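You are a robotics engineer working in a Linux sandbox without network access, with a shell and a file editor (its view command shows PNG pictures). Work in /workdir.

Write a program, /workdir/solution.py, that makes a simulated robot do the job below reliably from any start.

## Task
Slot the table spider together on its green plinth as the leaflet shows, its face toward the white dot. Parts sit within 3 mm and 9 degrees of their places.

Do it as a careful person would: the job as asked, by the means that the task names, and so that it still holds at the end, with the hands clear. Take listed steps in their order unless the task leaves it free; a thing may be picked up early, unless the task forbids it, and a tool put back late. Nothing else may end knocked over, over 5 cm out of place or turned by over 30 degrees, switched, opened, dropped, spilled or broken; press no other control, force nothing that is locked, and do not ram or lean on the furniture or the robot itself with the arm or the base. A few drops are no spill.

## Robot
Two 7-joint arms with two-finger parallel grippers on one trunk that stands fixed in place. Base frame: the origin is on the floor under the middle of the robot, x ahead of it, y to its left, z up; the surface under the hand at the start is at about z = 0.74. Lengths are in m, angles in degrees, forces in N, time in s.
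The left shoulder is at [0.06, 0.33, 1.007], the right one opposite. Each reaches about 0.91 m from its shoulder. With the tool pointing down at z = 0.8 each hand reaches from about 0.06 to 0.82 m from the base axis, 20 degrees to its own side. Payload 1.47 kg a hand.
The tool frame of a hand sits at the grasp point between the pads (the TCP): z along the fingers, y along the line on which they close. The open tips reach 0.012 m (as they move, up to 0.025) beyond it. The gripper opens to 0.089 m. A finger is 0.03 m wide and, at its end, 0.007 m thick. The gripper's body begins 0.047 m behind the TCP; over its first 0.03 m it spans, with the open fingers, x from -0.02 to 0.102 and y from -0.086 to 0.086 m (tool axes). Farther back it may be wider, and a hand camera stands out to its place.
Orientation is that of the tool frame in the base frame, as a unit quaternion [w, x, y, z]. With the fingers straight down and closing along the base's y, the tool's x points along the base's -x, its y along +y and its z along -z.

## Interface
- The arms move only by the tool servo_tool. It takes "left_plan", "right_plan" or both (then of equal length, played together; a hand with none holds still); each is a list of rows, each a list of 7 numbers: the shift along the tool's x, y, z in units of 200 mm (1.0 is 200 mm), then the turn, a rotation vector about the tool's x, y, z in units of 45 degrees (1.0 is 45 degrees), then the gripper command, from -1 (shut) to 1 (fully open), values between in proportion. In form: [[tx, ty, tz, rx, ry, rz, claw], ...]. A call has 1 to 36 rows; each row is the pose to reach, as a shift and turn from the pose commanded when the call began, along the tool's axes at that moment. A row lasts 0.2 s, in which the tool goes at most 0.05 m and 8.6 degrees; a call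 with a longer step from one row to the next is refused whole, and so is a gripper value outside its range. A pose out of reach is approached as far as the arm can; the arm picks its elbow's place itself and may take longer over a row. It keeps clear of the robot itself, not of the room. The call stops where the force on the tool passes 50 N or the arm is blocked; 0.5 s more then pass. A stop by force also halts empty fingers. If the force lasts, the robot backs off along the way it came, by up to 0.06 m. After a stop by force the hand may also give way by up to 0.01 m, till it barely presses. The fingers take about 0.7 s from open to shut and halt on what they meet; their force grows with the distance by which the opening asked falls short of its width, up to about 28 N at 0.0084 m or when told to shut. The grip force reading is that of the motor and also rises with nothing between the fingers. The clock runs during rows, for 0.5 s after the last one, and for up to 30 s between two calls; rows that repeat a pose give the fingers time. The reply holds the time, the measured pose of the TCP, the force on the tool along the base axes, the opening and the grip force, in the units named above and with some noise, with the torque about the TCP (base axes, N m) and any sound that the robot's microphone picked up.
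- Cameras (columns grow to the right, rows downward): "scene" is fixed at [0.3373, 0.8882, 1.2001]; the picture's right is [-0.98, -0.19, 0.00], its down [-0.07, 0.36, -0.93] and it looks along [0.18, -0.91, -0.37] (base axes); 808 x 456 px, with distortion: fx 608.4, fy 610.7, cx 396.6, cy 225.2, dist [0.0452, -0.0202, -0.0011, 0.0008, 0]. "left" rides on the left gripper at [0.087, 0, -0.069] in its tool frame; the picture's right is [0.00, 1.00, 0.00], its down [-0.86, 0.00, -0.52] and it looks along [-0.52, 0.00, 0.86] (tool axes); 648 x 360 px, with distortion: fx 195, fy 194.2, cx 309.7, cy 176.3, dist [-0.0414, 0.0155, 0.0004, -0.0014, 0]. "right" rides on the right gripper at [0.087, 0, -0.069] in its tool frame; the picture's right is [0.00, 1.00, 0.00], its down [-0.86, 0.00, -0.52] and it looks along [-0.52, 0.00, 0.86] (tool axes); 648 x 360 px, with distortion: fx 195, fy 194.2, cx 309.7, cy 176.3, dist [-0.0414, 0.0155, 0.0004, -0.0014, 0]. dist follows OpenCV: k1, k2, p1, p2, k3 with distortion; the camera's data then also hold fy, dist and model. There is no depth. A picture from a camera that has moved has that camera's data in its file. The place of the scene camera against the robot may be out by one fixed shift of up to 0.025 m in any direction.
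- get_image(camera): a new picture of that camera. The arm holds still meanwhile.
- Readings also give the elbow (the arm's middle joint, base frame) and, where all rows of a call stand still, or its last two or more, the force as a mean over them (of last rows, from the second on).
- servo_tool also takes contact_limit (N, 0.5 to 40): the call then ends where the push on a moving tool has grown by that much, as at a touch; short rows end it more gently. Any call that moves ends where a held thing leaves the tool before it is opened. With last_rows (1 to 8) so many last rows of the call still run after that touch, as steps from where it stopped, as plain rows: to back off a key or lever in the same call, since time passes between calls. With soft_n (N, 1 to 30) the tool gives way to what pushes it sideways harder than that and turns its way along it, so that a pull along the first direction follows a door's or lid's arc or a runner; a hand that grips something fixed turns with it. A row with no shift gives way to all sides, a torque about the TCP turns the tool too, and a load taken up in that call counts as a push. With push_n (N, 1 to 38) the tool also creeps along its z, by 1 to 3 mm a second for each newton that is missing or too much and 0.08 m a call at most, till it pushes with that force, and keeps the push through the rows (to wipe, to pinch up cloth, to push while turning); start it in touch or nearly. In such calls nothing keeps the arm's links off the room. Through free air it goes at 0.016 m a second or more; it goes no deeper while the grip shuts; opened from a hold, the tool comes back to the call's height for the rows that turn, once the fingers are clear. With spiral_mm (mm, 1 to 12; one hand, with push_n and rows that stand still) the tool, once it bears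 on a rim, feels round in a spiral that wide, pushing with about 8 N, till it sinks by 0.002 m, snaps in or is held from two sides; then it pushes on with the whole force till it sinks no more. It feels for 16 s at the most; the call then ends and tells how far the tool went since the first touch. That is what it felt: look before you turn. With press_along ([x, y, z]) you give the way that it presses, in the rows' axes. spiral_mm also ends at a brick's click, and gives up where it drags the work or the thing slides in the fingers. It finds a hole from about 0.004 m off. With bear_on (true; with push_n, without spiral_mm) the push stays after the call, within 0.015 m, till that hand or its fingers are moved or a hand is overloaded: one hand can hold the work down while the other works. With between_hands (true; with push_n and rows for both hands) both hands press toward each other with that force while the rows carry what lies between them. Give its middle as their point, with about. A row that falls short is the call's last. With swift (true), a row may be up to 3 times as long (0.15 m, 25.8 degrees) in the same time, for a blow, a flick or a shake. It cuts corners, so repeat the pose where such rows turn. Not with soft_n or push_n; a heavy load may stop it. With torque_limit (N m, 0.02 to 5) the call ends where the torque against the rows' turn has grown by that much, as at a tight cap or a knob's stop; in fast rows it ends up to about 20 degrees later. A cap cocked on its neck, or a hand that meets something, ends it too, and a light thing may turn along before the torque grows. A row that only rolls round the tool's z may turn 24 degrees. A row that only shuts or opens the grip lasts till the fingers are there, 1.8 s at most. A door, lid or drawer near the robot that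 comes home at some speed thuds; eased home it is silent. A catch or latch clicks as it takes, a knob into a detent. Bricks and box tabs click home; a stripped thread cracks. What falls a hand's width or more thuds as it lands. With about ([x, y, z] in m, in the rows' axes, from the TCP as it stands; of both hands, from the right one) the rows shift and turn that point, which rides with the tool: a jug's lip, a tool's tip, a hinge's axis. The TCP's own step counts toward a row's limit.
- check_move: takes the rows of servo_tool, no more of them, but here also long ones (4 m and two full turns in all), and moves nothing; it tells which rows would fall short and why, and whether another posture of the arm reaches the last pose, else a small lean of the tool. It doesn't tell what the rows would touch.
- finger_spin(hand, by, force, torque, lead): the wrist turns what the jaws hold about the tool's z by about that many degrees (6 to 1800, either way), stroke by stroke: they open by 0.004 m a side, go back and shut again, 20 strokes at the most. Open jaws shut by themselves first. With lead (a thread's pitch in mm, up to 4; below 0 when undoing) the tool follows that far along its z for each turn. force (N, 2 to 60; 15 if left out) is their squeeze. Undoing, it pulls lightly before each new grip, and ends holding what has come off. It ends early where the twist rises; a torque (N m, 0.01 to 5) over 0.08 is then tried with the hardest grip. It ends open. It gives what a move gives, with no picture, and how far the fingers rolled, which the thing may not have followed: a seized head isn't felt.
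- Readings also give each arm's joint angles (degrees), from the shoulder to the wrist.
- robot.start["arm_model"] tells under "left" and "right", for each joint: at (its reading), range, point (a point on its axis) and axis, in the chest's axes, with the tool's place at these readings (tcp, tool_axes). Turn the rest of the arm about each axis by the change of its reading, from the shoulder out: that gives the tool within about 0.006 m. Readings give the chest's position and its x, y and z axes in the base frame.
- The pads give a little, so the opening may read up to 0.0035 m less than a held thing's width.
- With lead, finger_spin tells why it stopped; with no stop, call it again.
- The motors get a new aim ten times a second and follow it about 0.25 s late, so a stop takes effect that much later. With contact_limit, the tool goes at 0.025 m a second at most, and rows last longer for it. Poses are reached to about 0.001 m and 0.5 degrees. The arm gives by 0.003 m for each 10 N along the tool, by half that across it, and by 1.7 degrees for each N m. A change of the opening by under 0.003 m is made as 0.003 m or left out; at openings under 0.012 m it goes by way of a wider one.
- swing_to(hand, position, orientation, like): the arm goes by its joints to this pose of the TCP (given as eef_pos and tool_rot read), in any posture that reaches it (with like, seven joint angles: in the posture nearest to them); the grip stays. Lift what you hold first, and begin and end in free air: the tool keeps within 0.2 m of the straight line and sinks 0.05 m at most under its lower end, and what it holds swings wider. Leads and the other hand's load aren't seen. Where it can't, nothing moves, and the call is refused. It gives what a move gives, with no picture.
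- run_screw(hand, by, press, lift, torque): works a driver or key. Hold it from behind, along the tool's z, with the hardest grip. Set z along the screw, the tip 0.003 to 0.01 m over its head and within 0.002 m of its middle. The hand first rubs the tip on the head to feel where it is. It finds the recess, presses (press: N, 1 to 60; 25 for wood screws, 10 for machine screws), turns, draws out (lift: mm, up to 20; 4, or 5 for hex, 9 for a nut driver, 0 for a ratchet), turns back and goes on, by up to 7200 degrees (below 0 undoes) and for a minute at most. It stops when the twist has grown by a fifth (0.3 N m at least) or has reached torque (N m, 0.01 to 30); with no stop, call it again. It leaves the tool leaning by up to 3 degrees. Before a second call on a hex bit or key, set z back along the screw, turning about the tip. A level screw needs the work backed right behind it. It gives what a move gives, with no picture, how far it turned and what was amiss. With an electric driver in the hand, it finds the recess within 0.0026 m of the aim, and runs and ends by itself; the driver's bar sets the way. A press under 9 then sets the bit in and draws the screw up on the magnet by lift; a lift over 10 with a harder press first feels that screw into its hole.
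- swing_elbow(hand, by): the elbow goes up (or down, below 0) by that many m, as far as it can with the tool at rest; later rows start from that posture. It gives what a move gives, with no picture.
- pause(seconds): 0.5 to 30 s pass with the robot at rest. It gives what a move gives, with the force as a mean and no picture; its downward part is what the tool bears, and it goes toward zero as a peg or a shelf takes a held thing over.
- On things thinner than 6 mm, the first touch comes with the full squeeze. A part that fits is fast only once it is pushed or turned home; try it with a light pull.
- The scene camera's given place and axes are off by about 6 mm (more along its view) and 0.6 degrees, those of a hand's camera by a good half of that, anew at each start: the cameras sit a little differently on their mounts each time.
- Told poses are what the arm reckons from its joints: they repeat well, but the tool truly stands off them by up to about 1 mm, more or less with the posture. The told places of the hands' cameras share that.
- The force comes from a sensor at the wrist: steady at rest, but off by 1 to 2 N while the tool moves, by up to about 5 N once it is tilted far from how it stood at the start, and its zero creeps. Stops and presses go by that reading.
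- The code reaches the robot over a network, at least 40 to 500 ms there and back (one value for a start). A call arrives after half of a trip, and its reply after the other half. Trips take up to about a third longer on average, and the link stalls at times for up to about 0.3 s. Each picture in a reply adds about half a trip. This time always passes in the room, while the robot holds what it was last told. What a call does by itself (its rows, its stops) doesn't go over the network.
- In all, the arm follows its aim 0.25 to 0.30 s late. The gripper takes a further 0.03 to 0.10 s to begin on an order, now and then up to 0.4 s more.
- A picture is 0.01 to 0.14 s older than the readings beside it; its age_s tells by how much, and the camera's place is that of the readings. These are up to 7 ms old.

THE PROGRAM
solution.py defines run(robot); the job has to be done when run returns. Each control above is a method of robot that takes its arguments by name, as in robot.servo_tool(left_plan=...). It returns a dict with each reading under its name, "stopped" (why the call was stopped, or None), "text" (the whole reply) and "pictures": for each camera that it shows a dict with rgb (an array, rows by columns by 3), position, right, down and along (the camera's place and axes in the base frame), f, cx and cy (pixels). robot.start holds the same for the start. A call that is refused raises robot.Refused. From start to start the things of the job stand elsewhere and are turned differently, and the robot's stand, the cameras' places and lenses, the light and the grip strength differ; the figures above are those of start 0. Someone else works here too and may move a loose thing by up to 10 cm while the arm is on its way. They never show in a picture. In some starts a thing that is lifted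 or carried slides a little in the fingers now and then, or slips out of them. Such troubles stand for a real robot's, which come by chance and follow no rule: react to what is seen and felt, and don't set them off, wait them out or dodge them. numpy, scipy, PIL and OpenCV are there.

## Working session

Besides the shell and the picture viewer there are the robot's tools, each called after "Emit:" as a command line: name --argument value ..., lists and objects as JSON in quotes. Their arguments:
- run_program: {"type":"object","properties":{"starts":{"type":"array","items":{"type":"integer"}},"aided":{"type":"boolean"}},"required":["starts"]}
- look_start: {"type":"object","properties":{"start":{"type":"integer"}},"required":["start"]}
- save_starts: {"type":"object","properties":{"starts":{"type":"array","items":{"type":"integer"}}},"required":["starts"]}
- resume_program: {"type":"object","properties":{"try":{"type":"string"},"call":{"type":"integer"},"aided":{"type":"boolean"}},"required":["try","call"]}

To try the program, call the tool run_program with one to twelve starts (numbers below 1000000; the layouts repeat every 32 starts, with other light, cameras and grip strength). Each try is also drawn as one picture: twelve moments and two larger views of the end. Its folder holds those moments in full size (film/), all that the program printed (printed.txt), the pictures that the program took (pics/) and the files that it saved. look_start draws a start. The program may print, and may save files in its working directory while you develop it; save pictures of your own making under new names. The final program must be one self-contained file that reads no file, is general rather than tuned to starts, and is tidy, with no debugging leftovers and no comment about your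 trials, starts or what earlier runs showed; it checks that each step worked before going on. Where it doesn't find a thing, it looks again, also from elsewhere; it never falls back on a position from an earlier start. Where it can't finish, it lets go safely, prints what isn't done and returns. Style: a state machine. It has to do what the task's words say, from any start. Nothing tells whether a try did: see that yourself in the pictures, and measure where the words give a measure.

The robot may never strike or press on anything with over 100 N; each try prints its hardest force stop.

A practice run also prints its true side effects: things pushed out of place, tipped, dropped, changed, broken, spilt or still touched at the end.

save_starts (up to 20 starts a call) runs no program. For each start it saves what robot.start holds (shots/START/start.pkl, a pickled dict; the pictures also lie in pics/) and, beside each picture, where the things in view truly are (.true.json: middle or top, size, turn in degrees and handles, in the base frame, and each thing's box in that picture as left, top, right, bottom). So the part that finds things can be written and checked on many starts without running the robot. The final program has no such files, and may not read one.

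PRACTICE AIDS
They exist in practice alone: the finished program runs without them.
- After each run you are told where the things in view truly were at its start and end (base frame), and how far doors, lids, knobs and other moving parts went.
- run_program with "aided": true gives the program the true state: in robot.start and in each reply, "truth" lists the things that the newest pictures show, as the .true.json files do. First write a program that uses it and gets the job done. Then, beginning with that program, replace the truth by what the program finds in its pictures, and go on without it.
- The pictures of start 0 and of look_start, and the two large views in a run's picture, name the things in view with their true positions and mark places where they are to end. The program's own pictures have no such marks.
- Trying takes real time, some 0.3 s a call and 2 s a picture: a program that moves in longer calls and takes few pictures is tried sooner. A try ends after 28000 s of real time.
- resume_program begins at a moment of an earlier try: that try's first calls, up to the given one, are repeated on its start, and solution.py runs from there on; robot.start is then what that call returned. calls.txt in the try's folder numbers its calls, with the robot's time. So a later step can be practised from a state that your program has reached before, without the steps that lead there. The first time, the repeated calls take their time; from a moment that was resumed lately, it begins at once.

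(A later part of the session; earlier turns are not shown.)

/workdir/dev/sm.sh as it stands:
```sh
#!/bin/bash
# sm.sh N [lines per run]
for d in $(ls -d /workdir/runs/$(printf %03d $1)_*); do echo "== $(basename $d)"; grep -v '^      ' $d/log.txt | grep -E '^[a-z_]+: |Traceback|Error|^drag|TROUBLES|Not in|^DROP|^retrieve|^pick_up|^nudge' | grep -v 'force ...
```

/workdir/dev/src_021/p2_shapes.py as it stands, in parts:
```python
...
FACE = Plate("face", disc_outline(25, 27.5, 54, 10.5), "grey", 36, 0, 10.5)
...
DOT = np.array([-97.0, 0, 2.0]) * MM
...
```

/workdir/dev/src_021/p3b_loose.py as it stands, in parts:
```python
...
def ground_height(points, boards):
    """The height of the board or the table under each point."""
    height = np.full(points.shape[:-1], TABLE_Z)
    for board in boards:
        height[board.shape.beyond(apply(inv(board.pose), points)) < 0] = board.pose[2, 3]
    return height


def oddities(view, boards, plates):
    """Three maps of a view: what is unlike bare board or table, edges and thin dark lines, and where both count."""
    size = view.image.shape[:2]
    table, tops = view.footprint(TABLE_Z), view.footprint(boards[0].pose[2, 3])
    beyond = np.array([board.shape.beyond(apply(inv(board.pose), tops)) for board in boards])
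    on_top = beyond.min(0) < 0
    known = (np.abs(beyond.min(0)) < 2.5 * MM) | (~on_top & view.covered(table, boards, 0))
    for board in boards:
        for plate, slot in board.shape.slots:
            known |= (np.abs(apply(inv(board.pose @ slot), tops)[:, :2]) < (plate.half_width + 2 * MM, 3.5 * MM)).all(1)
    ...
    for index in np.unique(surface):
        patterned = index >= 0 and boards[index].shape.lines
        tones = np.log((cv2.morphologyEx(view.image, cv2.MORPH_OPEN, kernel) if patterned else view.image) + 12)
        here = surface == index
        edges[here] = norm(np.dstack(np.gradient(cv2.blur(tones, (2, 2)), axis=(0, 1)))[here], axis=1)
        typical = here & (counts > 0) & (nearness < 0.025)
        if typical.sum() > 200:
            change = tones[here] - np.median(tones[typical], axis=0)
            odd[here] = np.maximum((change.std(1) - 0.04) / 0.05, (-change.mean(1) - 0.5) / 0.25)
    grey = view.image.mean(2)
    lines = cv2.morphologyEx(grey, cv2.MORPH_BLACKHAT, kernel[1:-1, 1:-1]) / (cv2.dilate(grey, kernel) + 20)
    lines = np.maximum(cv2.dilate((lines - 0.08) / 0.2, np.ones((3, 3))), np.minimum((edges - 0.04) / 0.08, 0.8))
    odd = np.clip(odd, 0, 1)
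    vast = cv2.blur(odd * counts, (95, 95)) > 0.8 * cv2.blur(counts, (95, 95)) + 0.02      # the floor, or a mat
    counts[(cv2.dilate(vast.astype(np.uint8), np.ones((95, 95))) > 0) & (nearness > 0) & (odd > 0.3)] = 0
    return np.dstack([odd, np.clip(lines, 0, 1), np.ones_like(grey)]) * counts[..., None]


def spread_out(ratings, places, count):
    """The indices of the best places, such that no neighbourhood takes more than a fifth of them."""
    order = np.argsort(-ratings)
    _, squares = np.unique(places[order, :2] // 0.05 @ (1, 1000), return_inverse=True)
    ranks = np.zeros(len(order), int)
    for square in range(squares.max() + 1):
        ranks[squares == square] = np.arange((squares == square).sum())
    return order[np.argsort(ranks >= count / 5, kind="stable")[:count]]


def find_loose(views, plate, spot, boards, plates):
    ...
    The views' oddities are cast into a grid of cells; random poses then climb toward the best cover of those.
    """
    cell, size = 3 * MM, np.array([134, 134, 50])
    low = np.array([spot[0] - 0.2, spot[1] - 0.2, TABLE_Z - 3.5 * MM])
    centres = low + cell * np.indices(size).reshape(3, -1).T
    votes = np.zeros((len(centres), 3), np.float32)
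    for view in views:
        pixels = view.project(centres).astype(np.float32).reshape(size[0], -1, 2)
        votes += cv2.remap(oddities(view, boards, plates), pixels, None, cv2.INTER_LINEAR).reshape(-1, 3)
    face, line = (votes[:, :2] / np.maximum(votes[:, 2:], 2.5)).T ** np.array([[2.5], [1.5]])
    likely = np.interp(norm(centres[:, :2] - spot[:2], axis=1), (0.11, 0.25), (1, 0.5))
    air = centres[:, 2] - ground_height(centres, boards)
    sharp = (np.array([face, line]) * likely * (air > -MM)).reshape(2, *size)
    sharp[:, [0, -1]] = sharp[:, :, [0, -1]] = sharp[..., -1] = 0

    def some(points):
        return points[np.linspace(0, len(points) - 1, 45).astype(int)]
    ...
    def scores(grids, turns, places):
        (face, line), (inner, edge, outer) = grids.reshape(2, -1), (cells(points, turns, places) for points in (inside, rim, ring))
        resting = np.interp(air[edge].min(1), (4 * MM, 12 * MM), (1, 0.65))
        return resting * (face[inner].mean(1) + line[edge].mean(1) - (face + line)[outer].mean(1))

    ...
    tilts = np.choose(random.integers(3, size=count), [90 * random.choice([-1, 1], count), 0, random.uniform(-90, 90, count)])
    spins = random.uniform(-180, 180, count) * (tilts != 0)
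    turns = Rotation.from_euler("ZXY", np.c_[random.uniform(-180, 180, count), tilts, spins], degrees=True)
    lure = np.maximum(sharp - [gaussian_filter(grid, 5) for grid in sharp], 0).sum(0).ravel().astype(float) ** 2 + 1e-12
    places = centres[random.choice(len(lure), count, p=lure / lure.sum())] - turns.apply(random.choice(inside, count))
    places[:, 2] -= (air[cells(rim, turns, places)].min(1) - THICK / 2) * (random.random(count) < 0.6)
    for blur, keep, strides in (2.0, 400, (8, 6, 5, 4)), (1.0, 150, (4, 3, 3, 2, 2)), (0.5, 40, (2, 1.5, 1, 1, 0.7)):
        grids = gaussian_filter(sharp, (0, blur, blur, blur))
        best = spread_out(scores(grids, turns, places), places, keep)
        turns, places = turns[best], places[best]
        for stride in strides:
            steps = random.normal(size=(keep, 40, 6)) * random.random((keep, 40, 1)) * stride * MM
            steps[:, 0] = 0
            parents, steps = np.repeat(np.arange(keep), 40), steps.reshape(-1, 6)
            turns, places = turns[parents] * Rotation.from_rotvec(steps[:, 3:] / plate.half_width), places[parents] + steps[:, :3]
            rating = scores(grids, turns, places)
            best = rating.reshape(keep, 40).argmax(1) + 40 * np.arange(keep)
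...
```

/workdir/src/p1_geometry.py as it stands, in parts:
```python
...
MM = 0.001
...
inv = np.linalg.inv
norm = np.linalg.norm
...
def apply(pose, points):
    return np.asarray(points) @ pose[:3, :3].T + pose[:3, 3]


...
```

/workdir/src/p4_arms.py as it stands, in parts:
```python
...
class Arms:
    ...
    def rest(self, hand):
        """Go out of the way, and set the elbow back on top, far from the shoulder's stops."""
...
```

Emit:
run_program --starts '[16,17,18,19,20,21,22,23]' --aided true

```text
start 16: the program ran to its end; ended at 629 s after 363 calls; force stops 0; side effects: none; picture: runs/025_start16/film.png
truly, at the start (base frame, m): web plinth middle [0.675, -0.04, 0.747], turned -90.0 degrees; spider spine middle [0.739, -0.307, 0.78], turned -87.0 degrees; spider face middle [0.565, -0.319, 0.771], turned -87.0 degrees; short leg pair middle [0.524, 0.262, 0.786], turned -90.0 degrees; long leg pair middle [0.659, 0.223, 0.799], turned -90.0 degrees; long leg pair middle [0.739, 0.223, 0.799], turned -90.0 degrees; short leg pair middle [0.589, 0.182, 0.786], turned -90.0 degrees; small body disc middle [0.568, -0.399, 0.765], turned -87.0 degrees; medium body disc middle [0.561, -0.235, 0.773], turned -87.0 degrees; large body disc middle [0.644, -0.306, 0.78], turned -87.0 degrees; medium body disc middle [0.648, -0.401, 0.773], turned -87.0 degrees; small body disc middle [0.64, -0.221, 0.765], turned -87.0 degrees; leg rack middle [0.639, 0.223, 0.746], turned -90.0 degrees
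truly, at the end (base frame, m): web plinth middle [0.676, -0.042, 0.747], turned -90.0 degrees; spider spine middle [0.676, -0.042, 0.78], turned 0.0 degrees; spider face middle [0.586, -0.041, 0.821], turned -90.0 degrees; short leg pair middle [0.606, -0.041, 0.796], turned -91.0 degrees; long leg pair middle [0.646, -0.042, 0.809], turned -90.0 degrees; long leg pair middle [0.626, -0.041, 0.809], turned -90.0 degrees; short leg pair middle [0.666, -0.042, 0.796], turned -90.0 degrees; small body disc middle [0.766, -0.043, 0.811], turned -90.0 degrees; medium body disc middle [0.746, -0.042, 0.817], turned -90.0 degrees; large body disc middle [0.726, -0.042, 0.822], turned -90.0 degrees; medium body disc middle [0.706, -0.042, 0.817], turned -90.0 degrees; small body disc middle [0.686, -0.042, 0.811], turned -90.0 degrees; disc rack middle [0.664, -0.31, 0.746], turned -87.0 degrees; leg rack middle [0.639, 0.223, 0.746], turned -90.0 degrees
TROUBLES 0 seated 11

start 17: the program ran to its end; ended at 694 s after 355 calls; force stops 0; side effects: none; picture: runs/025_start17/film.png
truly, at the start (base frame, m): web plinth middle [0.653, 0.001, 0.747], turned -89.0 degrees; spider spine middle [0.675, -0.28, 0.78], turned -93.0 degrees; spider face middle [0.5, -0.275, 0.771], turned -93.0 degrees; short leg pair middle [0.477, 0.332, 0.786], turned -91.0 degrees; long leg pair middle [0.611, 0.291, 0.799], turned -91.0 degrees; long leg pair middle [0.691, 0.29, 0.799], turned -91.0 degrees; short leg pair middle [0.541, 0.251, 0.786], turned -91.0 degrees; small body disc middle [0.495, -0.355, 0.765], turned -93.0 degrees; medium body disc middle [0.504, -0.19, 0.773], turned -93.0 degrees; large body disc middle [0.58, -0.27, 0.78],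 turned -93.0 degrees; medium body disc middle [0.575, -0.364, 0.773], turned -93.0 degrees; small body disc middle [0.585, -0.185, 0.765], turned -93.0 degrees; leg rack middle [0.591, 0.291, 0.746], turned -91.0 degrees; disc rack middle [0.6, -0.276, 0.746], turned -93.0 degrees
truly, at the end (base frame, m): web plinth middle [0.659, 0.0, 0.747], turned -89.0 degrees; spider spine middle [0.66, 0.0, 0.78], turned 1.0 degrees; spider face middle [0.57, -0.002, 0.821], turned -89.0 degrees; short leg pair middle [0.59, -0.001, 0.796], turned -89.0 degrees; long leg pair middle [0.63, 0.0, 0.809], turned -89.0 degrees; long leg pair middle [0.61, -0.001, 0.809], turned -89.0 degrees; short leg pair middle [0.65, 0.0, 0.796], turned -89.0 degrees; large body disc middle [0.71, 0.001, 0.822], turned -89.0 degrees; medium body disc middle [0.689, 0.001, 0.817], turned -89.0 degrees; small body disc middle [0.669, 0.0, 0.811], turned -89.0 degrees; leg rack middle [0.591, 0.291, 0.746], turned -91.0 degrees; disc rack middle [0.6, -0.276, 0.746], turned -93.0 degrees; red flat plug middle [0.69, -0.474, 0.745], turned -180.0 degrees; red round plug middle [0.73, -0.473, 0.746], turned -180.0 degrees
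TROUBLES 0 seated 11

start 18: the program ran to its end; ended at 784 s after 390 calls; force stops 0; side effects: none; picture: runs/025_start18/film.png
truly, at the start (base frame, m): web plinth middle [0.65, -0.003, 0.747], turned -89.0 degrees; spider spine middle [0.704, -0.266, 0.78], turned -90.0 degrees; spider face middle [0.529, -0.271, 0.771], turned -90.0 degrees; short leg pair middle [0.513, 0.32, 0.786], turned -93.0 degrees; long leg pair middle [0.646, 0.273, 0.799], turned -93.0 degrees; long leg pair middle [0.726, 0.268, 0.799], turned -93.0 degrees; short leg pair middle [0.574, 0.236, 0.786], turned -93.0 degrees; small body disc middle [0.529, -0.351, 0.765], turned -90.0 degrees; medium body disc middle [0.528, -0.186, 0.773], turned -90.0 degrees; large body disc middle [0.609, -0.261, 0.78], turned -90.0 degrees; medium body disc middle [0.609, -0.356, 0.773], turned -90.0 degrees; small body disc middle [0.608, -0.176, 0.765], turned -90.0 degrees; leg rack middle [0.626, 0.274, 0.746], turned -93.0 degrees; disc rack middle [0.629, -0.266, 0.746], turned -90.0 degrees
truly, at the end (base frame, m): web plinth middle [0.656, 0.0, 0.747], turned -89.0 degrees; spider spine middle [0.657, 0.001, 0.78], turned 2.0 degrees; spider face middle [0.566, -0.002, 0.821], turned -88.0 degrees; short leg pair middle [0.586, -0.002, 0.796], turned -88.0 degrees; long leg pair middle [0.626, 0.0, 0.809], turned -88.0 degrees; long leg pair middle [0.606, -0.001, 0.809], turned -88.0 degrees; short leg pair middle [0.646, 0.0, 0.796], turned -88.0 degrees; small body disc middle [0.746, 0.003, 0.811], turned -88.0 degrees; medium body disc middle [0.726, 0.002, 0.817], turned -88.0 degrees; large body disc middle [0.706, 0.002, 0.822], turned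 -88.0 degrees; medium body disc middle [0.686, 0.001, 0.817], turned -88.0 degrees; small body disc middle [0.666, 0.001, 0.811], turned -88.0 degrees; leg rack middle [0.626, 0.274, 0.746], turned -93.0 degrees; disc rack middle [0.628, -0.266, 0.746], turned -90.0 degrees; red flat plug middle [0.74, -0.474, 0.745], turned -180.0 degrees
TROUBLES 1 seated 11

start 19: the program ran to its end; ended at 730 s after 366 calls; force stops 0; side effects: none; picture: runs/025_start19/film.png
truly, at the start (base frame, m): web plinth middle [0.627, 0.049, 0.747], turned -93.0 degrees; spider spine middle [0.663, -0.222, 0.78], turned -91.0 degrees; spider face middle [0.488, -0.223, 0.771], turned -91.0 degrees; short leg pair middle [0.441, 0.364, 0.786], turned -90.0 degrees; long leg pair middle [0.575, 0.324, 0.799], turned -90.0 degrees; long leg pair middle [0.655, 0.324, 0.799], turned -90.0 degrees; short leg pair middle [0.505, 0.284, 0.786], turned -90.0 degrees; small body disc middle [0.486, -0.303, 0.765], turned -91.0 degrees; medium body disc middle [0.49, -0.138, 0.773], turned -91.0 degrees; large body disc middle [0.569, -0.215, 0.78], turned -91.0 degrees; medium body disc middle [0.566, -0.309, 0.773], turned -91.0 degrees; small body disc middle [0.571, -0.13, 0.765], turned -91.0 degrees; leg rack middle [0.555, 0.324, 0.746], turned -90.0 degrees; disc rack middle [0.588, -0.22, 0.746], turned -91.0 degrees
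truly, at the end (base frame, m): web plinth middle [0.638, 0.045, 0.747], turned -93.0 degrees; spider spine middle [0.638, 0.045, 0.78], turned -3.0 degrees; spider face middle [0.548, 0.05, 0.821], turned -93.0 degrees; short leg pair middle [0.568, 0.049, 0.796], turned -93.0 degrees; long leg pair middle [0.608, 0.047, 0.809], turned -93.0 degrees; long leg pair middle [0.588, 0.048, 0.809], turned -93.0 degrees; short leg pair middle [0.628, 0.046, 0.796], turned -93.0 degrees; small body disc middle [0.728, 0.04, 0.811], turned -93.0 degrees; medium body disc middle [0.708, 0.041, 0.817], turned -93.0 degrees; large body disc middle [0.688, 0.042, 0.822], turned -93.0 degrees; medium body disc middle [0.668, 0.044, 0.817], turned -93.0 degrees; small body disc middle [0.648, 0.045, 0.811], turned -93.0 degrees; leg rack middle [0.555, 0.324, 0.746], turned -90.0 degrees; disc rack middle [0.587, -0.22, 0.746], turned -91.0 degrees; red flat plug middle [0.69, -0.424, 0.745], turned -180.0 degrees; red round plug middle [0.73, -0.423, 0.746], turned -180.0 degrees
TROUBLES 0 seated 11

start 20: the program ran to its end; ended at 643 s after 354 calls; force stops 0; side effects: none; picture: runs/025_start20/film.png
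truly, at the start (base frame, m): web plinth middle [0.699, -0.047, 0.747], turned 84.0 degrees; spider spine middle [0.7, -0.328, 0.78], turned -90.0 degrees; spider face middle [0.525, -0.332, 0.771], turned -90.0 degrees; short leg pair middle [0.496, 0.279, 0.786], turned -87.0 degrees; long leg pair middle [0.633, 0.247, 0.799], turned -87.0 degrees; long leg pair middle [0.713, 0.251, 0.799], turned -87.0 degrees; short leg pair middle [0.566, 0.203, 0.786], turned -87.0 degrees; small body disc middle [0.524, -0.412, 0.765], turned -90.0 degrees; medium body disc middle [0.525, -0.247, 0.773], turned -90.0 degrees; large body disc middle [0.605, -0.322, 0.78], turned -90.0 degrees; medium body disc middle [0.604, -0.417, 0.773], turned -90.0 degrees; small body disc middle [0.605, -0.237, 0.765], turned -90.0 degrees; leg rack middle [0.613, 0.246, 0.746], turned -87.0 degrees
truly, at the end (base frame, m): web plinth middle [0.695, -0.052, 0.747], turned 84.0 degrees; spider spine middle [0.695, -0.052, 0.78], turned 174.0 degrees; spider face middle [0.784, -0.062, 0.821], turned -96.0 degrees; short leg pair middle [0.765, -0.06, 0.796], turned -96.0 degrees; long leg pair middle [0.725, -0.055, 0.809], turned -96.0 degrees; long leg pair middle [0.745, -0.057, 0.809], turned -96.0 degrees; short leg pair middle [0.705, -0.053, 0.796], turned -96.0 degrees; small body disc middle [0.605, -0.042, 0.811], turned -96.0 degrees; medium body disc middle [0.625, -0.044, 0.817], turned -96.0 degrees; large body disc middle [0.645, -0.046, 0.822], turned -96.0 degrees; medium body disc middle [0.665, -0.049, 0.817], turned -96.0 degrees; small body disc middle [0.685, -0.051, 0.811], turned -96.0 degrees; disc rack middle [0.625, -0.327, 0.746], turned -90.0 degrees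; leg rack middle [0.613, 0.246, 0.746], turned -87.0 degrees
TROUBLES 0 seated 11

start 21: the program ran to its end; ended at 594 s after 346 calls; force stops 0; side effects: none; picture: runs/025_start21/film.png
truly, at the start (base frame, m): web plinth middle [0.676, -0.142, 0.747], turned -86.0 degrees; spider spine middle [0.722, -0.413, 0.78], turned -87.0 degrees; spider face middle [0.548, -0.426, 0.771], turned -87.0 degrees; short leg pair middle [0.511, 0.176, 0.786], turned -86.0 degrees; long leg pair middle [0.649, 0.144, 0.799], turned -86.0 degrees; long leg pair middle [0.728, 0.149, 0.799], turned -86.0 degrees; short leg pair middle [0.581, 0.1, 0.786], turned -86.0 degrees; small body disc middle [0.552, -0.506, 0.765], turned -87.0 degrees; medium body disc middle [0.544, -0.341, 0.773], turned -87.0 degrees; large body disc middle [0.627, -0.412, 0.78], turned -87.0 degrees; medium body disc middle [0.632, -0.507, 0.773], turned -87.0 degrees; small body disc middle [0.623, -0.327, 0.765], turned -87.0 degrees; leg rack middle [0.629, 0.143, 0.746], turned -86.0 degrees; disc rack middle [0.647, -0.416, 0.746], turned -87.0 degrees
truly, at the end (base frame, m): web plinth middle [0.676, -0.139, 0.747], turned -85.0 degrees; spider spine middle [0.677, -0.139, 0.78], turned 5.0 degrees; spider face middle [0.587, -0.147, 0.821], turned -85.0 degrees; short leg pair middle [0.607, -0.145, 0.796], turned -85.0 degrees; long leg pair middle [0.647, -0.141, 0.809], turned -85.0 degrees; long leg pair middle [0.627, -0.143, 0.809], turned -85.0 degrees; short leg pair middle [0.667, -0.14, 0.796], turned -85.0 degrees; small body disc middle [0.766, -0.132, 0.811], turned -85.0 degrees; medium body disc middle [0.746, -0.134, 0.817],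 turned -85.0 degrees; large body disc middle [0.726, -0.135, 0.822], turned -85.0 degrees; medium body disc middle [0.706, -0.137, 0.817], turned -85.0 degrees; small body disc middle [0.686, -0.138, 0.811], turned -85.0 degrees; disc rack middle [0.647, -0.416, 0.746], turned -87.0 degrees; leg rack middle [0.629, 0.143, 0.746], turned -86.0 degrees
TROUBLES 0 seated 11

start 22: the program ran to its end; ended at 1815 s after 695 calls; force stops 0; side effects: none; picture: runs/025_start22/film.png
truly, at the start (base frame, m): web plinth middle [0.675, -0.09, 0.747], turned -90.0 degrees; spider spine middle [0.714, -0.351, 0.78], turned -91.0 degrees; spider face middle [0.539, -0.353, 0.771], turned -91.0 degrees; short leg pair middle [0.532, 0.214, 0.786], turned -90.0 degrees; long leg pair middle [0.667, 0.174, 0.799], turned -90.0 degrees; long leg pair middle [0.747, 0.174, 0.799], turned -90.0 degrees; short leg pair middle [0.597, 0.134, 0.786], turned -90.0 degrees; small body disc middle [0.538, -0.433, 0.765], turned -91.0 degrees; medium body disc middle [0.54, -0.268, 0.773], turned -91.0 degrees; large body disc middle [0.619, -0.344, 0.78], turned -91.0 degrees; medium body disc middle [0.618, -0.439, 0.773], turned -91.0 degrees; small body disc middle [0.62, -0.259, 0.765], turned -91.0 degrees; disc rack middle [0.639, -0.349, 0.746], turned -91.0 degrees; leg rack middle [0.647, 0.174, 0.746], turned -90.0 degrees; red flat plug middle [0.74, -0.574, 0.745], turned -180.0 degrees
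truly, at the end (base frame, m): web plinth middle [0.617, -0.09, 0.747], turned -90.0 degrees; spider spine middle [0.617, -0.09, 0.78], turned 0.0 degrees; spider face middle [0.497, -0.116, 0.751], turned 44.0 degrees; short leg pair middle [0.547, -0.089, 0.796], turned -91.0 degrees; long leg pair middle [0.586, -0.09, 0.809], turned -90.0 degrees; long leg pair middle [0.566, -0.09, 0.809], turned -90.0 degrees; short leg pair middle [0.607, -0.09, 0.796], turned -90.0 degrees; small body disc middle [0.706, -0.091, 0.811], turned -90.0 degrees; medium body disc middle [0.686, -0.091, 0.817], turned -90.0 degrees; large body disc middle [0.667, -0.091, 0.822], turned -90.0 degrees; medium body disc middle [0.647, -0.09, 0.817], turned -90.0 degrees; small body disc middle [0.627, -0.09, 0.811], turned -91.0 degrees; disc rack middle [0.638, -0.349, 0.746], turned -91.0 degrees; leg rack middle [0.647, 0.174, 0.746], turned -90.0 degrees
TROUBLES 34 seated 10

start 23: the program ran to its end; ended at 733 s after 377 calls; force stops 0; side effects: none; picture: runs/025_start23/film.png
truly, at the start (base frame, m): web plinth middle [0.721, -0.086, 0.747], turned -92.0 degrees; spider spine middle [0.767, -0.356, 0.78], turned -90.0 degrees; spider face middle [0.592, -0.36, 0.771], turned -90.0 degrees; short leg pair middle [0.564, 0.231, 0.786], turned -93.0 degrees; long leg pair middle [0.698, 0.185, 0.799], turned -93.0 degrees; long leg pair middle [0.777, 0.181, 0.799], turned -93.0 degrees; short leg pair middle [0.626, 0.148, 0.786], turned -93.0 degrees; small body disc middle [0.592, -0.44, 0.765], turned -90.0 degrees; medium body disc middle [0.593, -0.275, 0.773], turned -90.0 degrees; large body disc middle [0.672, -0.35, 0.78],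 turned -90.0 degrees; medium body disc middle [0.672, -0.445, 0.773], turned -90.0 degrees; small body disc middle [0.673, -0.265, 0.765], turned -90.0 degrees; leg rack middle [0.678, 0.186, 0.746], turned -93.0 degrees; disc rack middle [0.692, -0.356, 0.746], turned -90.0 degrees
truly, at the end (base frame, m): web plinth middle [0.721, -0.088, 0.747], turned -92.0 degrees; spider spine middle [0.722, -0.088, 0.78], turned -2.0 degrees; spider face middle [0.631, -0.085, 0.821], turned -92.0 degrees; short leg pair middle [0.651, -0.086, 0.796], turned -92.0 degrees; long leg pair middle [0.691, -0.087, 0.809], turned -92.0 degrees; long leg pair middle [0.671, -0.086, 0.809], turned -92.0 degrees; short leg pair middle [0.711, -0.088, 0.796], turned -92.0 degrees; small body disc middle [0.811, -0.091, 0.811], turned -92.0 degrees; medium body disc middle [0.791, -0.09, 0.817], turned -92.0 degrees; large body disc middle [0.771, -0.09, 0.822], turned -92.0 degrees; medium body disc middle [0.751, -0.089, 0.817], turned -92.0 degrees; small body disc middle [0.731, -0.088, 0.811], turned -92.0 degrees; disc rack middle [0.692, -0.356, 0.746], turned -90.0 degrees; leg rack middle [0.661, 0.186, 0.746], turned -92.0 degrees
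TROUBLES 0 seated 11
```

```bash
cd /workdir; bash dev/sm.sh 25 20
```

```text
== 025_start16
drag n=63 small disc ('plinth', ([-0.07, 0. , 0. ])) 
TROUBLES 0 seated 11 cpu 63
== 025_start17
drag n=57 small disc ('plinth', ([-0.09, 0. , 0. ])) 
TROUBLES 0 seated 11 cpu 61
== 025_start18
carry: SLIP right row 4
retrieve n=45 spine ('[704.3 -265.8 754.7 | 90.0 0.0 -90.0]' true [0.667, -0.266, 0.755], -90.0, 90)]) 
pick_up n=45 spine right w24.2 play 12 tilt 0 then hand_over 
drag n=83 small disc ('plinth', ([-0.06, 0. , 0. ])) 
TROUBLES 1 seated 11 cpu 80
== 025_start19
drag n=50 small disc ('plinth', ([-0.07, 0. , 0. ])) 
TROUBLES 0 seated 11 cpu 65
== 025_start20
drag n=49 small disc ('plinth', ([-0.14, 0. , 0. ])) 
TROUBLES 0 seated 11 cpu 61
== 025_start21
drag n=49 small disc ('plinth', ([-0.09, 0.02, 0. ])) 
TROUBLES 0 seated 11 cpu 59
== 025_start22
drag n=49 small disc ('plinth', ([-0.06, 0. , 0. ])) 
carry: SLIP right row 19
search: cannot find the face
   (x3)
Not in place: face
TROUBLES 34 seated 10 cpu 560
== 025_start23
drag n=58 small disc ('plinth', ([-0.1, 0. , 0. ])) 
drag n=255 long leg pair ('leg rack', ([-0.02, 0. , 0. ])) 
TROUBLES 0 seated 11 cpu 66
```

```bash
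cd /workdir; grep -n "SLIP\|left the tool" runs/025_start22/log.txt | cut -c1-200; awk '/^search/{c++} c==1' runs/025_start22/log.txt | cut -c1-200 | head -40; cat dev/s2.py
```

```text
251:      # 317 servo_tool right [ 530.3 -170.2  937.3] [0.2, 0.1, -0.4] 0.0 stopped in row 19 (right hand): the held thing left the tool; the commanded pose is now the measured one ['heard: thud']
252:carry: the right hand did not arrive: stopped in row 19 (right hand): the held thing left the tool; the commanded pose is now the measured one
search n=319 t=572.7 face     
      fit#329 track r+r+r+r+r 0.78 plint:0.89/731 large:0.67/452 plinth[-1.3 -0.9 -0.3 | 0.2 0.0 -0.0]
      fit#329 track r+r+r+r+r 0.99 disc :0.99/622 disc rack[1.8 -0.8 -0.5 | 0.1 -0.3 0.2]
      fit#339 track r+r+r+r+r 0.74 plint:0.92/979 large:0.66/549 mediu:0.58/381 small:0.69/383 small:0.62/217 long :0.63/1166 long :0.66/1026 plinth[-0.2 -0.2 -0.1 | -0.1 -0.1 -0.1]
      fit#351 track r+r+r+r+r 0.98 plint:0.99/143 large:0.00/0 mediu:0.00/0 mediu:0.00/0 small:0.00/0 small:0.00/0 short:0.00/0 plinth[0.5 -0.2 0.1 | 0.2 -0.1 0.3]
      fit#351 track r+r+r+r+r 1.00 disc :1.00/998 disc rack[-0.1 0.9 0.4 | -0.2 0.2 -0.0]
      fit#363 track l+l+l+l+l 0.73 plint:0.95/872 spine:0.63/730 mediu:0.66/504 mediu:0.59/437 small:0.69/376 long :0.65/1282 plinth[-0.0 0.8 1.1 | -0.4 -0.1 -0.2]
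      fit#363 track l+l+l+l+l 1.00 leg r:1.00/581 leg rack[0.1 -0.8 -0.9 | 0.2 0.2 -0.0]
      fit#375 track r+r+r+r+r 0.93 disc :0.93/974 disc rack[-0.2 -0.2 0.0 | -0.0 0.0 -0.0]
      fit#387 track l+l+l+l+l 0.94 plint:0.87/175 spine:0.00/0 large:0.00/0 mediu:0.00/0 mediu:0.00/0 small:0.00/0 small:0.00/0 plinth[-0.8 -0.1 -0.0 | -0.3 -0.0 -0.2]
      fit#387 track l+l+l+l+l 0.94 leg r:0.94/962 leg rack[0.4 -0.1 0.5 | -0.1 -0.1 -0.0]
      fit#397 track l+l+l+l+l 1.00 leg r:1.00/996 leg rack[-0.2 -0.2 -0.1 | 0.0 -0.2 -0.1]
      fit#409 track r+r+r+r+r 1.00 disc :1.00/404 disc rack[0.3 0.7 0.3 | 0.2 0.1 -0.0]
      fit#421 track r+r+r+r+r 1.00 disc :1.00/481 disc rack[-0.3 -0.2 0.3 | 0.1 0.3 0.0]
      fit#433 track l+l+l+l+l 0.87 leg r:0.87/481 leg rack[0.2 -0.1 0.2 | 0.2 -0.1 -0.0]
import sys; keys=sys.argv[1:]; sys.argv=sys.argv[:1]
from s1 import *
ims=[]
for key in keys:
  for name,R,V,T,part,tr in searches(key):
    B=bench_of(T); spot=apply(part.pose,part.shape.middle); B.lost={part}; plates=[t for t in B.scene(part) if t not in B.boards]
    for b in B.boards:
        if norm(b.pose[:2,3]-spot[:2])<0.25: B.track(b,V)
    F=find_loose(V,part.shape,spot,B.boards,plates); print(name,tr)
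    for p,s in F[:40:5]: print(round(s,2),np.round(apply(p,part.shape.middle)-tr[1],3),round(np.degrees(np.arccos(abs(p[2,2])))))
    row=[]
    for v in V:
        c=v.project(np.array([tr[1]]))[0]; o=oddities(v,B.boards,plates); m=np.dstack([o[...,1]*255,o[...,0]*255,(1-o[...,2])*120]).astype(np.uint8)
        row.append([cv2.resize(cv2.getRectSubPix(np.ascontiguousarray(i),(200,130),tuple(c)),None,fx=1.4,fy=1.4)[::-1,::-1] for i in (v.image[:,:,::-1].clip(0,255).astype(np.uint8),m)])
    ims+=[i[0] for i in row]+[i[1] for i in row]
tile(ims,5)
```

```bash
cd /workdir/dev; cat s1.py; python3 s2.py 25:22 2>&1 | head -30
```

```text
# regression of the loose part search on recorded first look_arounds: s1.py run:start[:n] ...
exec(open('/workdir/dev/lib.py').read())
import re,time
NAME={'spine':'spider spine','face':'spider face','small disc':'small body disc','medium disc':'medium body disc','large disc':'large body disc','short leg pair':'short leg pair','long leg pair':'long leg pair'}
def searches(key):
    a=key.split(':'); R=Run(':'.join(a[:2])); log=open(R.dir+'/log.txt').read(); seen=set()
    for m in re.finditer(r'^search n=(\d+) t=\S+ (.*?)\s*$',log,re.M):
        n=int(m[1]); ns=[k for k in sorted(R.L) if k>n][:5]
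        if len(a)>2 and n!=int(a[2]): continue
        T=R.things(ns[-1]); part=[t for t in T[3:] if t.bearer is None and t.shape.name==m[2]]
        if not part: continue
        part=part[0]; known=[apply(t.place(),t.shape.middle) for t in T[3:] if t is not part and t.bearer not in HANDS]
        tr=[t for k in ns for t in R.truth(k) if t[0]==NAME[m[2]] and min(norm(np.subtract(known,t[1]),axis=1))>0.012]
        tag=(m[2],tuple(tr[0][1]) if tr else None)
        if tag in seen: continue
        seen.add(tag); yield f'{key}:{n}',R,R.views(*ns),T,part,tr[0] if tr else None
def bench_of(T):
    B=Bench(); B.boards=T[:3]; B.plinth=T[0]; B.racks=T[1:3]; B.parts=T[3:]; B.lost=set(); B.seated=[t for t in T[3:] if t.bearer is T[0]]
    return B
if __name__=='__main__':
  for key in sys.argv[1:]:
    for name,R,V,T,part,tr in searches(key):
        B=bench_of(T); spot=apply(part.pose,part.shape.middle); t0=time.time()
        for b in B.boards:
            if norm(b.pose[:2,3]-spot[:2])<0.25: B.track(b,V)
        B.lost={part}
        sh=B.find_part(part,V,spot); c=apply(part.pose,part.shape.middle)
        print(name,part.shape.name,f'share {sh:.2f}',tr and f'err {norm(c-tr[1])*1000:.0f} away {norm((tr[1]-spot)[:2])*1000:.0f} tilt {tr[3]} vs {np.degrees(np.arccos(abs(part.pose[2,2]))):.0f}',f'{time.time()-t0:.0f}s',flush=True)
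  if not sys.argv[1:]:
    for d in sorted(glob.glob('/workdir/runs/017_*/drops.json')):
        R=Run('17:'+d.split('start')[1].split('/')[0])
        for D in json.load(open(d)):
            V=R.views(*D['ns']); T=R.things(D['ns'][1]); part=T[D['index']]; B=bench_of(T); B.lost={T[i] for i in D['lost']}|{part}; t0=time.time()
            B.seated=[]; part.pose=frame(D['spot']); part.bearer=None
            sh=B.find_part(part,V,np.array(D['spot'])); c=apply(part.pose,part.shape.middle)
            tr=sorted([x for n in D['ns'] for x in R.truth(n) if x[0]==NAME[part.shape.name]],key=lambda x:norm(x[1]-c))[0]
            print(d.split('/')[3],part.shape.name,f'share {sh:.2f} err {norm(c-tr[1])*1000:.0f} tilt {tr[3]} vs {np.degrees(np.arccos(abs(part.pose[2,2]))):.0f}',f'{time.time()-t0:.0f}s',flush=True)
25:22:319 ('spider face', [0.497, -0.116, 0.751], 44.0, 77)
0.67 [0.017 0.005 0.012] 29
0.66 [0.016 0.002 0.013] 9
0.65 [0.016 0.002 0.012] 23
0.65 [0.017 0.001 0.01 ] 20
0.64 [0.017 0.003 0.011] 21
0.18 [0.126 0.008 0.016] 84
0.16 [0.128 0.005 0.015] 46
0.12 [0.125 0.022 0.021] 48
```

View /workdir/dev/a.png

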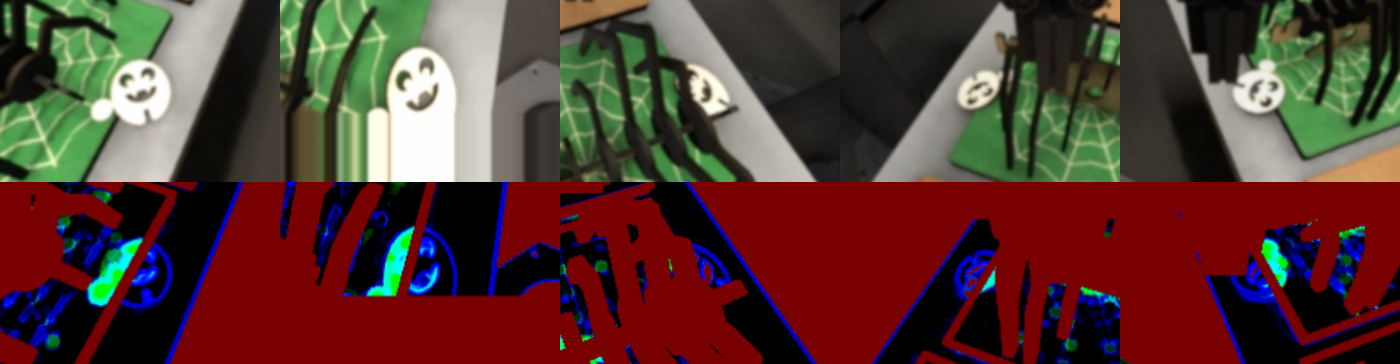

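```bash
cd /workdir/dev; grep -c "^search" ../runs/*/log.txt | grep -v ":0" | tr '\n' ' '; (time python3 s1.py > s1_a.txt 2>&1) 2>&1 | grep real & (time python3 s1.py 19:3 19:7 20:1 20:2 20:6 20:9 23:8 23:14 23:15 24:8 24:11 25:18 25:22 > s1_b.txt 2>&1) 2>&1 | grep real; wait; cat s1_a.txt s1_b.txt
```

```text
../runs/019_start3/log.txt:59 ../runs/019_start7/log.txt:7 ../runs/020_start1/log.txt:7 ../runs/020_start2/log.txt:16 ../runs/020_start6/log.txt:1 ../runs/020_start9/log.txt:2 ../runs/021_start11/log.txt:10 ../runs/021_start15/log.txt:1 ../runs/021_start4/log.txt:1 ../runs/021_start8/log.txt:23 ../runs/023_start11/log.txt:8 ../runs/023_start15/log.txt:3 ../runs/023_start8/log.txt:2 ../runs/024_start11/log.txt:4 ../runs/024_start8/log.txt:3 ../runs/025_start18/log.txt:1 ../runs/025_start22/log.txt:6 real	4m1.918s
Still running in the background as job /tmp/bash_jobs.1000/6301e998de02 (pid 6729).
```

```bash
cd /workdir/dev; cat /tmp/bash_jobs.1000/6301e998de02/rc; ps aux | grep s1.py | head -3; cat s1_a.txt s1_b.txt
```

```text
0
agent     6770  0.0  0.0   4320  2656 ?        S    14:07   0:00 grep s1.py
017_start10 medium disc share 0.96 err 1 tilt 90 vs 90 31s
017_start10 medium disc share 0.97 err 0 tilt 1 vs 1 25s
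017_start10 short leg pair share 0.96 err 0 tilt 6 vs 6 21s
017_start10 long leg pair share 0.78 err 1 tilt 96 vs 84 22s
017_start13 small disc share 0.91 err 1 tilt 90 vs 90 31s
017_start13 long leg pair share 0.80 err 1 tilt 90 vs 90 22s
017_start13 short leg pair share 0.97 err 0 tilt 5 vs 5 18s
017_start13 face share 1.00 err 1 tilt 90 vs 90 23s
017_start4 medium disc share 0.96 err 1 tilt 90 vs 90 24s
017_start4 small disc share 0.86 err 1 tilt 0 vs 1 24s
19:3:35 spine share 0.91 err 2 away 6 tilt 0 vs 0 24s
19:3:681 large disc share 0.23 err 506 away 474 tilt 90 vs 1 27s
19:7:77 small disc share 0.93 err 1 away 39 tilt 89 vs 90 30s
19:7:162 large disc share 0.84 err 1 away 43 tilt 90 vs 90 31s
19:7:226 medium disc share 0.82 err 2 away 58 tilt 90 vs 90 29s
19:7:245 medium disc share 0.83 err 1 away 29 tilt 90 vs 90 25s
19:7:343 medium disc share 0.87 err 1 away 10 tilt 90 vs 90 30s
19:7:367 medium disc share 0.80 err 1 away 1 tilt 90 vs 90 28s
19:7:504 long leg pair share 0.77 err 1 away 25 tilt 4 vs 4 21s
20:1:35 spine share 0.92 err 1 away 17 tilt 90 vs 90 18s
20:1:149 large disc share 0.72 err 1 away 39 tilt 90 vs 90 18s
20:1:240 medium disc share 0.69 err 1 away 67 tilt 90 vs 90 19s
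20:1:289 medium disc share 0.83 err 2 away 1 tilt 0 vs 1 20s
20:1:335 short leg pair share 0.85 err 1 away 57 tilt 90 vs 89 16s
20:1:356 short leg pair share 0.91 err 1 away 30 tilt 90 vs 90 16s
20:1:414 long leg pair share 0.67 err 1 away 59 tilt 90 vs 90 16s
20:2:144 large disc share 0.69 err 1 away 131 tilt 91 vs 90 20s
20:2:209 large disc share 0.27 err 191 away 129 tilt 142 vs 6 21s
20:2:253 large disc share 0.80 err 3 away 17 tilt 90 vs 90 21s
20:2:299 large disc share 0.15 err 134 away 126 tilt 152 vs 3 19s
20:2:358 large disc share 0.77 err 3 away 14 tilt 90 vs 90 19s
20:2:404 large disc share 0.26 err 65 away 2 tilt 0 vs 76 18s
20:6:69 small disc share 0.93 err 1 away 2 tilt 0 vs 1 16s
20:9:168 small disc share 0.94 err 2 away 58 tilt 90 vs 90 17s
20:9:191 small disc share 0.87 err 2 away 1 tilt 90 vs 90 15s
23:8:176 medium disc share 0.85 err 0 away 1 tilt 0 vs 1 18s
23:8:214 small disc share 0.91 err 1 away 1 tilt 0 vs 2 19s
23:15:159 medium disc share 0.46 err 8 away 40 tilt 90 vs 90 21s
23:15:181 medium disc share 0.99 err 0 away 28 tilt 90 vs 90 19s
23:15:241 small disc share 0.98 err 1 away 40 tilt 90 vs 90 17s
24:8:181 medium disc share 0.92 err 1 away 1 tilt 0 vs 0 19s
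24:8:223 small disc share 0.92 err 1 away 1 tilt 0 vs 2 19s
24:8:368 face share 0.90 err 0 away 34 tilt 0 vs 0 16s
24:11:72 small disc share 0.88 err 1 away 1 tilt 0 vs 1 17s
24:11:150 large disc share 0.91 err 1 away 0 tilt 0 vs 2 17s
24:11:355 short leg pair share 0.83 err 1 away 60 tilt 90 vs 90 16s
24:11:376 short leg pair share 0.87 err 1 away 1 tilt 90 vs 90 14s
25:18:35 spine share 0.95 err 1 away 37 tilt 90 vs 90 18s
25:22:319 face share 0.18 err 83 away 63 tilt 77 vs 3 18s
```

```bash
cd /workdir; python3 - <<'E'
def sub(f,a,b,n=1):
    s=open(f).read(); assert s.count(a)>=1,(f,a); open(f,'w').write(s.replace(a,b) if n==0 else s.replace(a,b,n))
sub('src/p3b_loose.py','''def spread_out(ratings, places, count):
    """The indices of the best places, such that no neighbourhood takes more than a fifth of them."""
    order = np.argsort(-ratings)
    _, squares = np.unique(places[order, :2] // 0.05 @ (1, 1000), return_inverse=True)
    ranks = np.zeros(len(order), int)
    for square in range(squares.max() + 1):
        ranks[squares == square] = np.arange((squares == square).sum())
    return order[np.argsort(ranks >= count / 5, kind="stable")[:count]]
''','''def spread_out(ratings, turns, places, count):
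    """The indices of the best poses, such that neither the lying nor the standing ones of a neighbourhood crowd out the rest."""
    order, lying = np.argsort(-ratings), np.abs(turns.as_matrix()[:, 2, 1]) > 0.8
    _, groups = np.unique((np.c_[lying, places[:, :2] // 0.05] @ (1, 2, 1000))[order], return_inverse=True)
    ranks = np.zeros(len(order), int)
    for group in range(groups.max() + 1):
        ranks[groups == group] = np.arange((groups == group).sum())
    return order[np.argsort(ranks >= count / 7, kind="stable")[:count]]
''')
sub('src/p3b_loose.py','spread_out(scores(grids, turns, places), places, keep)','spread_out(scores(grids, turns, places), turns, places, keep)')
E
cd dev; python3 s2.py 25:22; python3 s1.py 25:22
```

```text
25:22:319 ('spider face', [0.497, -0.116, 0.751], 44.0, 77)
0.67 [0.017 0.001 0.012] 26
0.65 [0.016 0.001 0.012] 12
0.65 [0.016 0.001 0.013] 9
0.65 [0.017 0.007 0.018] 82
0.64 [0.016 0.002 0.012] 13
0.63 [0.015 0.001 0.014] 22
0.63 [0.016 0.002 0.007] 51
0.58 [0.02  0.003 0.011] 64
25:22:319 face share 0.35 err 30 away 63 tilt 77 vs 26 20s
```

```bash
cd /workdir; python3 - <<'E'
def sub(f,a,b,n=1):
    s=open(f).read(); assert s.count(a)>=1,(f,a); open(f,'w').write(s.replace(a,b) if n==0 else s.replace(a,b,n))
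sub('src/p3b_loose.py','''def oddities(view, boards, plates):
    """Three maps of a view: what is unlike bare board or table, edges and thin dark lines, and where both count."""''','''def oddities(view, boards, plates, pale):
    """Three maps of a view: what is unlike bare board or table, edges and thin dark lines, and where both count."""''')
sub('src/p3b_loose.py','''    for board in boards:
        for plate, slot in board.shape.slots:
''','''    known |= norm(apply(inv(boards[0].pose), tops) - DOT, axis=1) < 9 * MM
    for board in boards:
        for plate, slot in board.shape.slots:
''')
sub('src/p3b_loose.py','''            odd[here] = np.maximum((change.std(1) - 0.04) / 0.05, (-change.mean(1) - 0.5) / 0.25)
''','''            odd[here] = np.max([(change.std(1) - 0.04) / 0.05, (-change.mean(1) - 0.5) / 0.25, pale * (change.mean(1) - 0.1) / 0.1], axis=0)
''')
sub('src/p3b_loose.py','oddities(view, boards, plates), pixels','oddities(view, boards, plates, plate is FACE), pixels')
sub('dev/s2.py','oddities(v,B.boards,plates)','oddities(v,B.boards,plates,part.shape is FACE)')
E
cd dev; python3 s2.py 25:22 24:8:368; python3 s1.py 25:22 24:8:368
```

```text
25:22:319 ('spider face', [0.497, -0.116, 0.751], 44.0, 77)
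0.68 [ 0.012 -0.002  0.013] 37
0.66 [ 0.012 -0.001  0.022] 24
0.65 [ 0.015 -0.004  0.012] 38
0.64 [ 0.012 -0.002  0.018] 64
0.55 [0.004 0.    0.007] 80
0.48 [ 0.005 -0.     0.009] 82
0.2 [ 0.209 -0.04   0.017] 43
0.19 [ 0.204 -0.033  0.016] 33
24:8:368:368 ('spider face', [0.626, -0.323, 0.78], -91.0, 0)
1.23 [0.001 0.001 0.001] 2
1.21 [ 0.001  0.    -0.   ] 5
1.2 [0.001 0.001 0.001] 6
1.2 [ 0.    -0.001  0.   ] 4
1.19 [0.002 0.    0.001] 7
1.18 [-0.001  0.001  0.001] 14
0.14 [-0.139  0.052 -0.018] 75
0.11 [-0.138  0.058 -0.017] 30
25:22:319 face share 0.42 err 8 away 63 tilt 77 vs 79 20s
24:8:368:368 face share 0.91 err 0 away 34 tilt 0 vs 1 16s
```

View /workdir/dev/a.png

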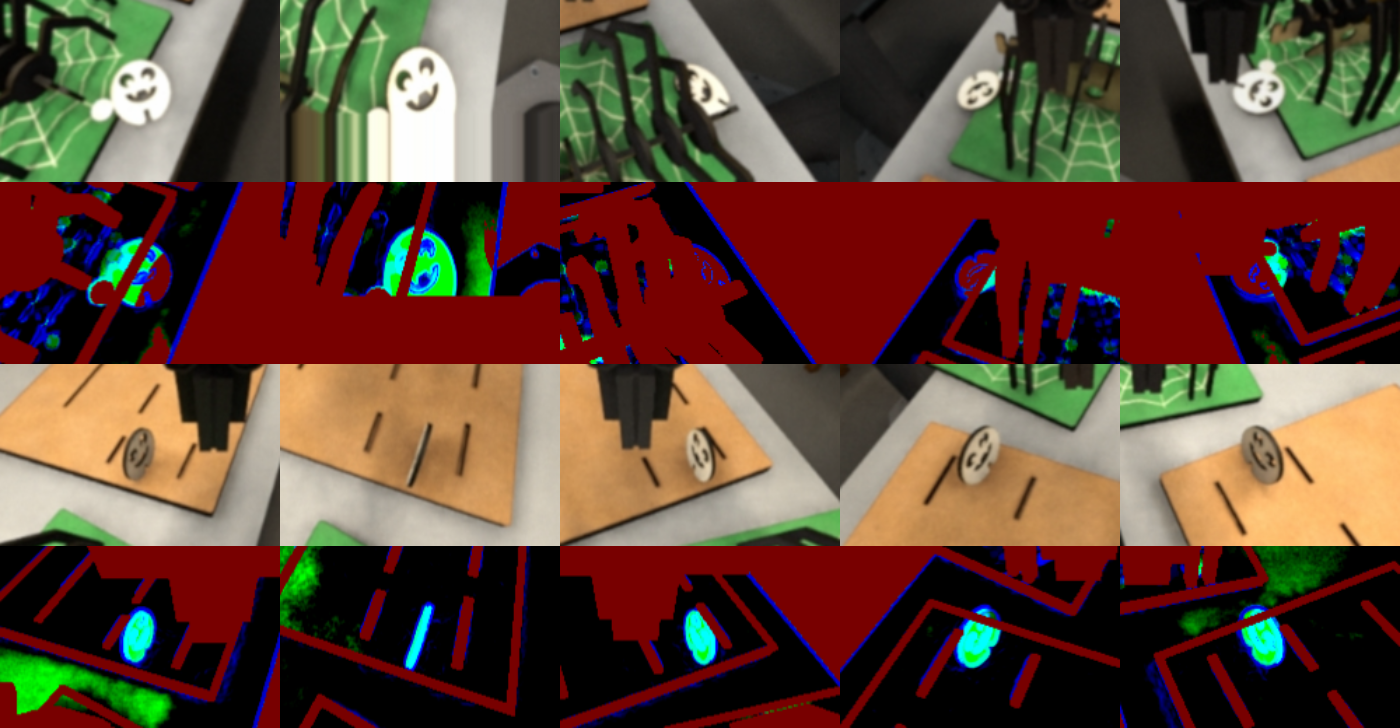

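```bash
cd /workdir; python3 - <<'E'
def sub(f,a,b,n=1):
    s=open(f).read(); assert s.count(a)>=1,(f,a); open(f,'w').write(s.replace(a,b) if n==0 else s.replace(a,b,n))
sub('src/p3b_loose.py','''    counts[(cv2.dilate(vast.astype(np.uint8), np.ones((95, 95))) > 0) & (nearness > 0) & (odd > 0.3)] = 0
''','''    _, patches = cv2.connectedComponents(cv2.dilate(((odd > 0.6) & (nearness > 0.012)).astype(np.uint8), np.ones((5, 5))))
    counts[np.isin(patches, patches[vast]) & (patches > 0)] = 0
''')
E
cd dev; python3 s2.py 25:22 24:8:368; python3 s1.py 25:22 24:8:368
```

```text
25:22:319 ('spider face', [0.497, -0.116, 0.751], 44.0, 77)
0.83 [-0.001 -0.001  0.003] 84
0.81 [ 0.001 -0.001  0.003] 84
0.8 [0.001 0.001 0.003] 89
0.79 [0.003 0.    0.008] 74
0.78 [ 0.003 -0.     0.007] 77
0.76 [ 0.012 -0.002  0.014] 28
0.74 [0.011 0.001 0.017] 73
0.69 [-0.004 -0.001  0.008] 51
24:8:368:368 ('spider face', [0.626, -0.323, 0.78], -91.0, 0)
1.22 [ 0.002 -0.    -0.   ] 3
1.21 [0.001 0.    0.001] 6
1.2 [0.001 0.001 0.   ] 3
1.2 [ 0.001 -0.001 -0.   ] 2
1.18 [0.002 0.001 0.001] 9
0.49 [ 0.006 -0.001 -0.004] 61
0.27 [-0.151  0.085 -0.029] 25
0.16 [-0.158  0.104 -0.026] 83
25:22:319 face share 0.91 err 1 away 63 tilt 77 vs 79 20s
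24:8:368:368 face share 0.91 err 0 away 34 tilt 0 vs 0 17s
```

View /workdir/dev/a.png

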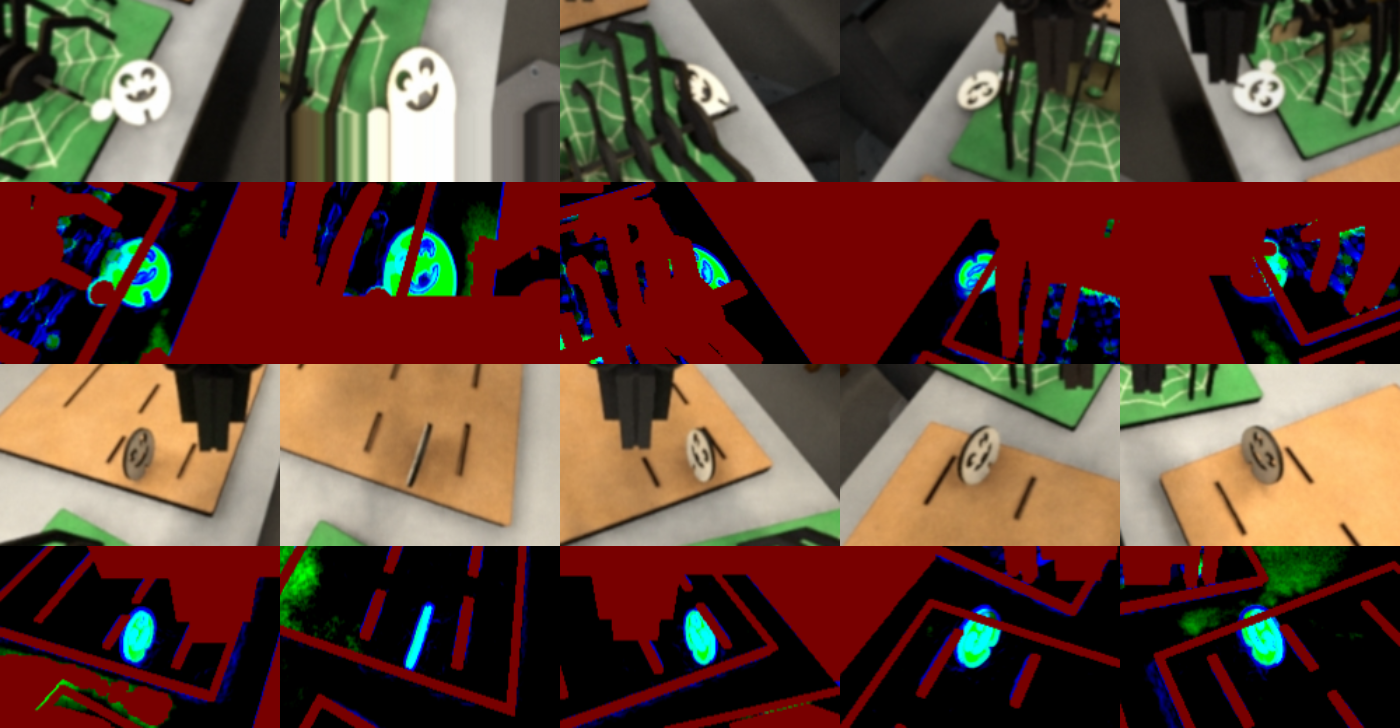

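```bash
cd /workdir/dev; export OMP_NUM_THREADS=1 OPENBLAS_NUM_THREADS=1; (python3 s1.py; python3 s1.py 19:3:35 19:7 20:1) > s1_c.txt 2>&1 & python3 s1.py 20:2 20:6 20:9 23:8 23:14 23:15 24:8 24:11 25:18 > s1_d.txt 2>&1; wait; cat s1_c.txt s1_d.txt | sed -E 's/ away [0-9]+//; s/ [0-9]+s$//' | paste - - | column -t -s$'\t'
```

```text
bash: column: command not found
```

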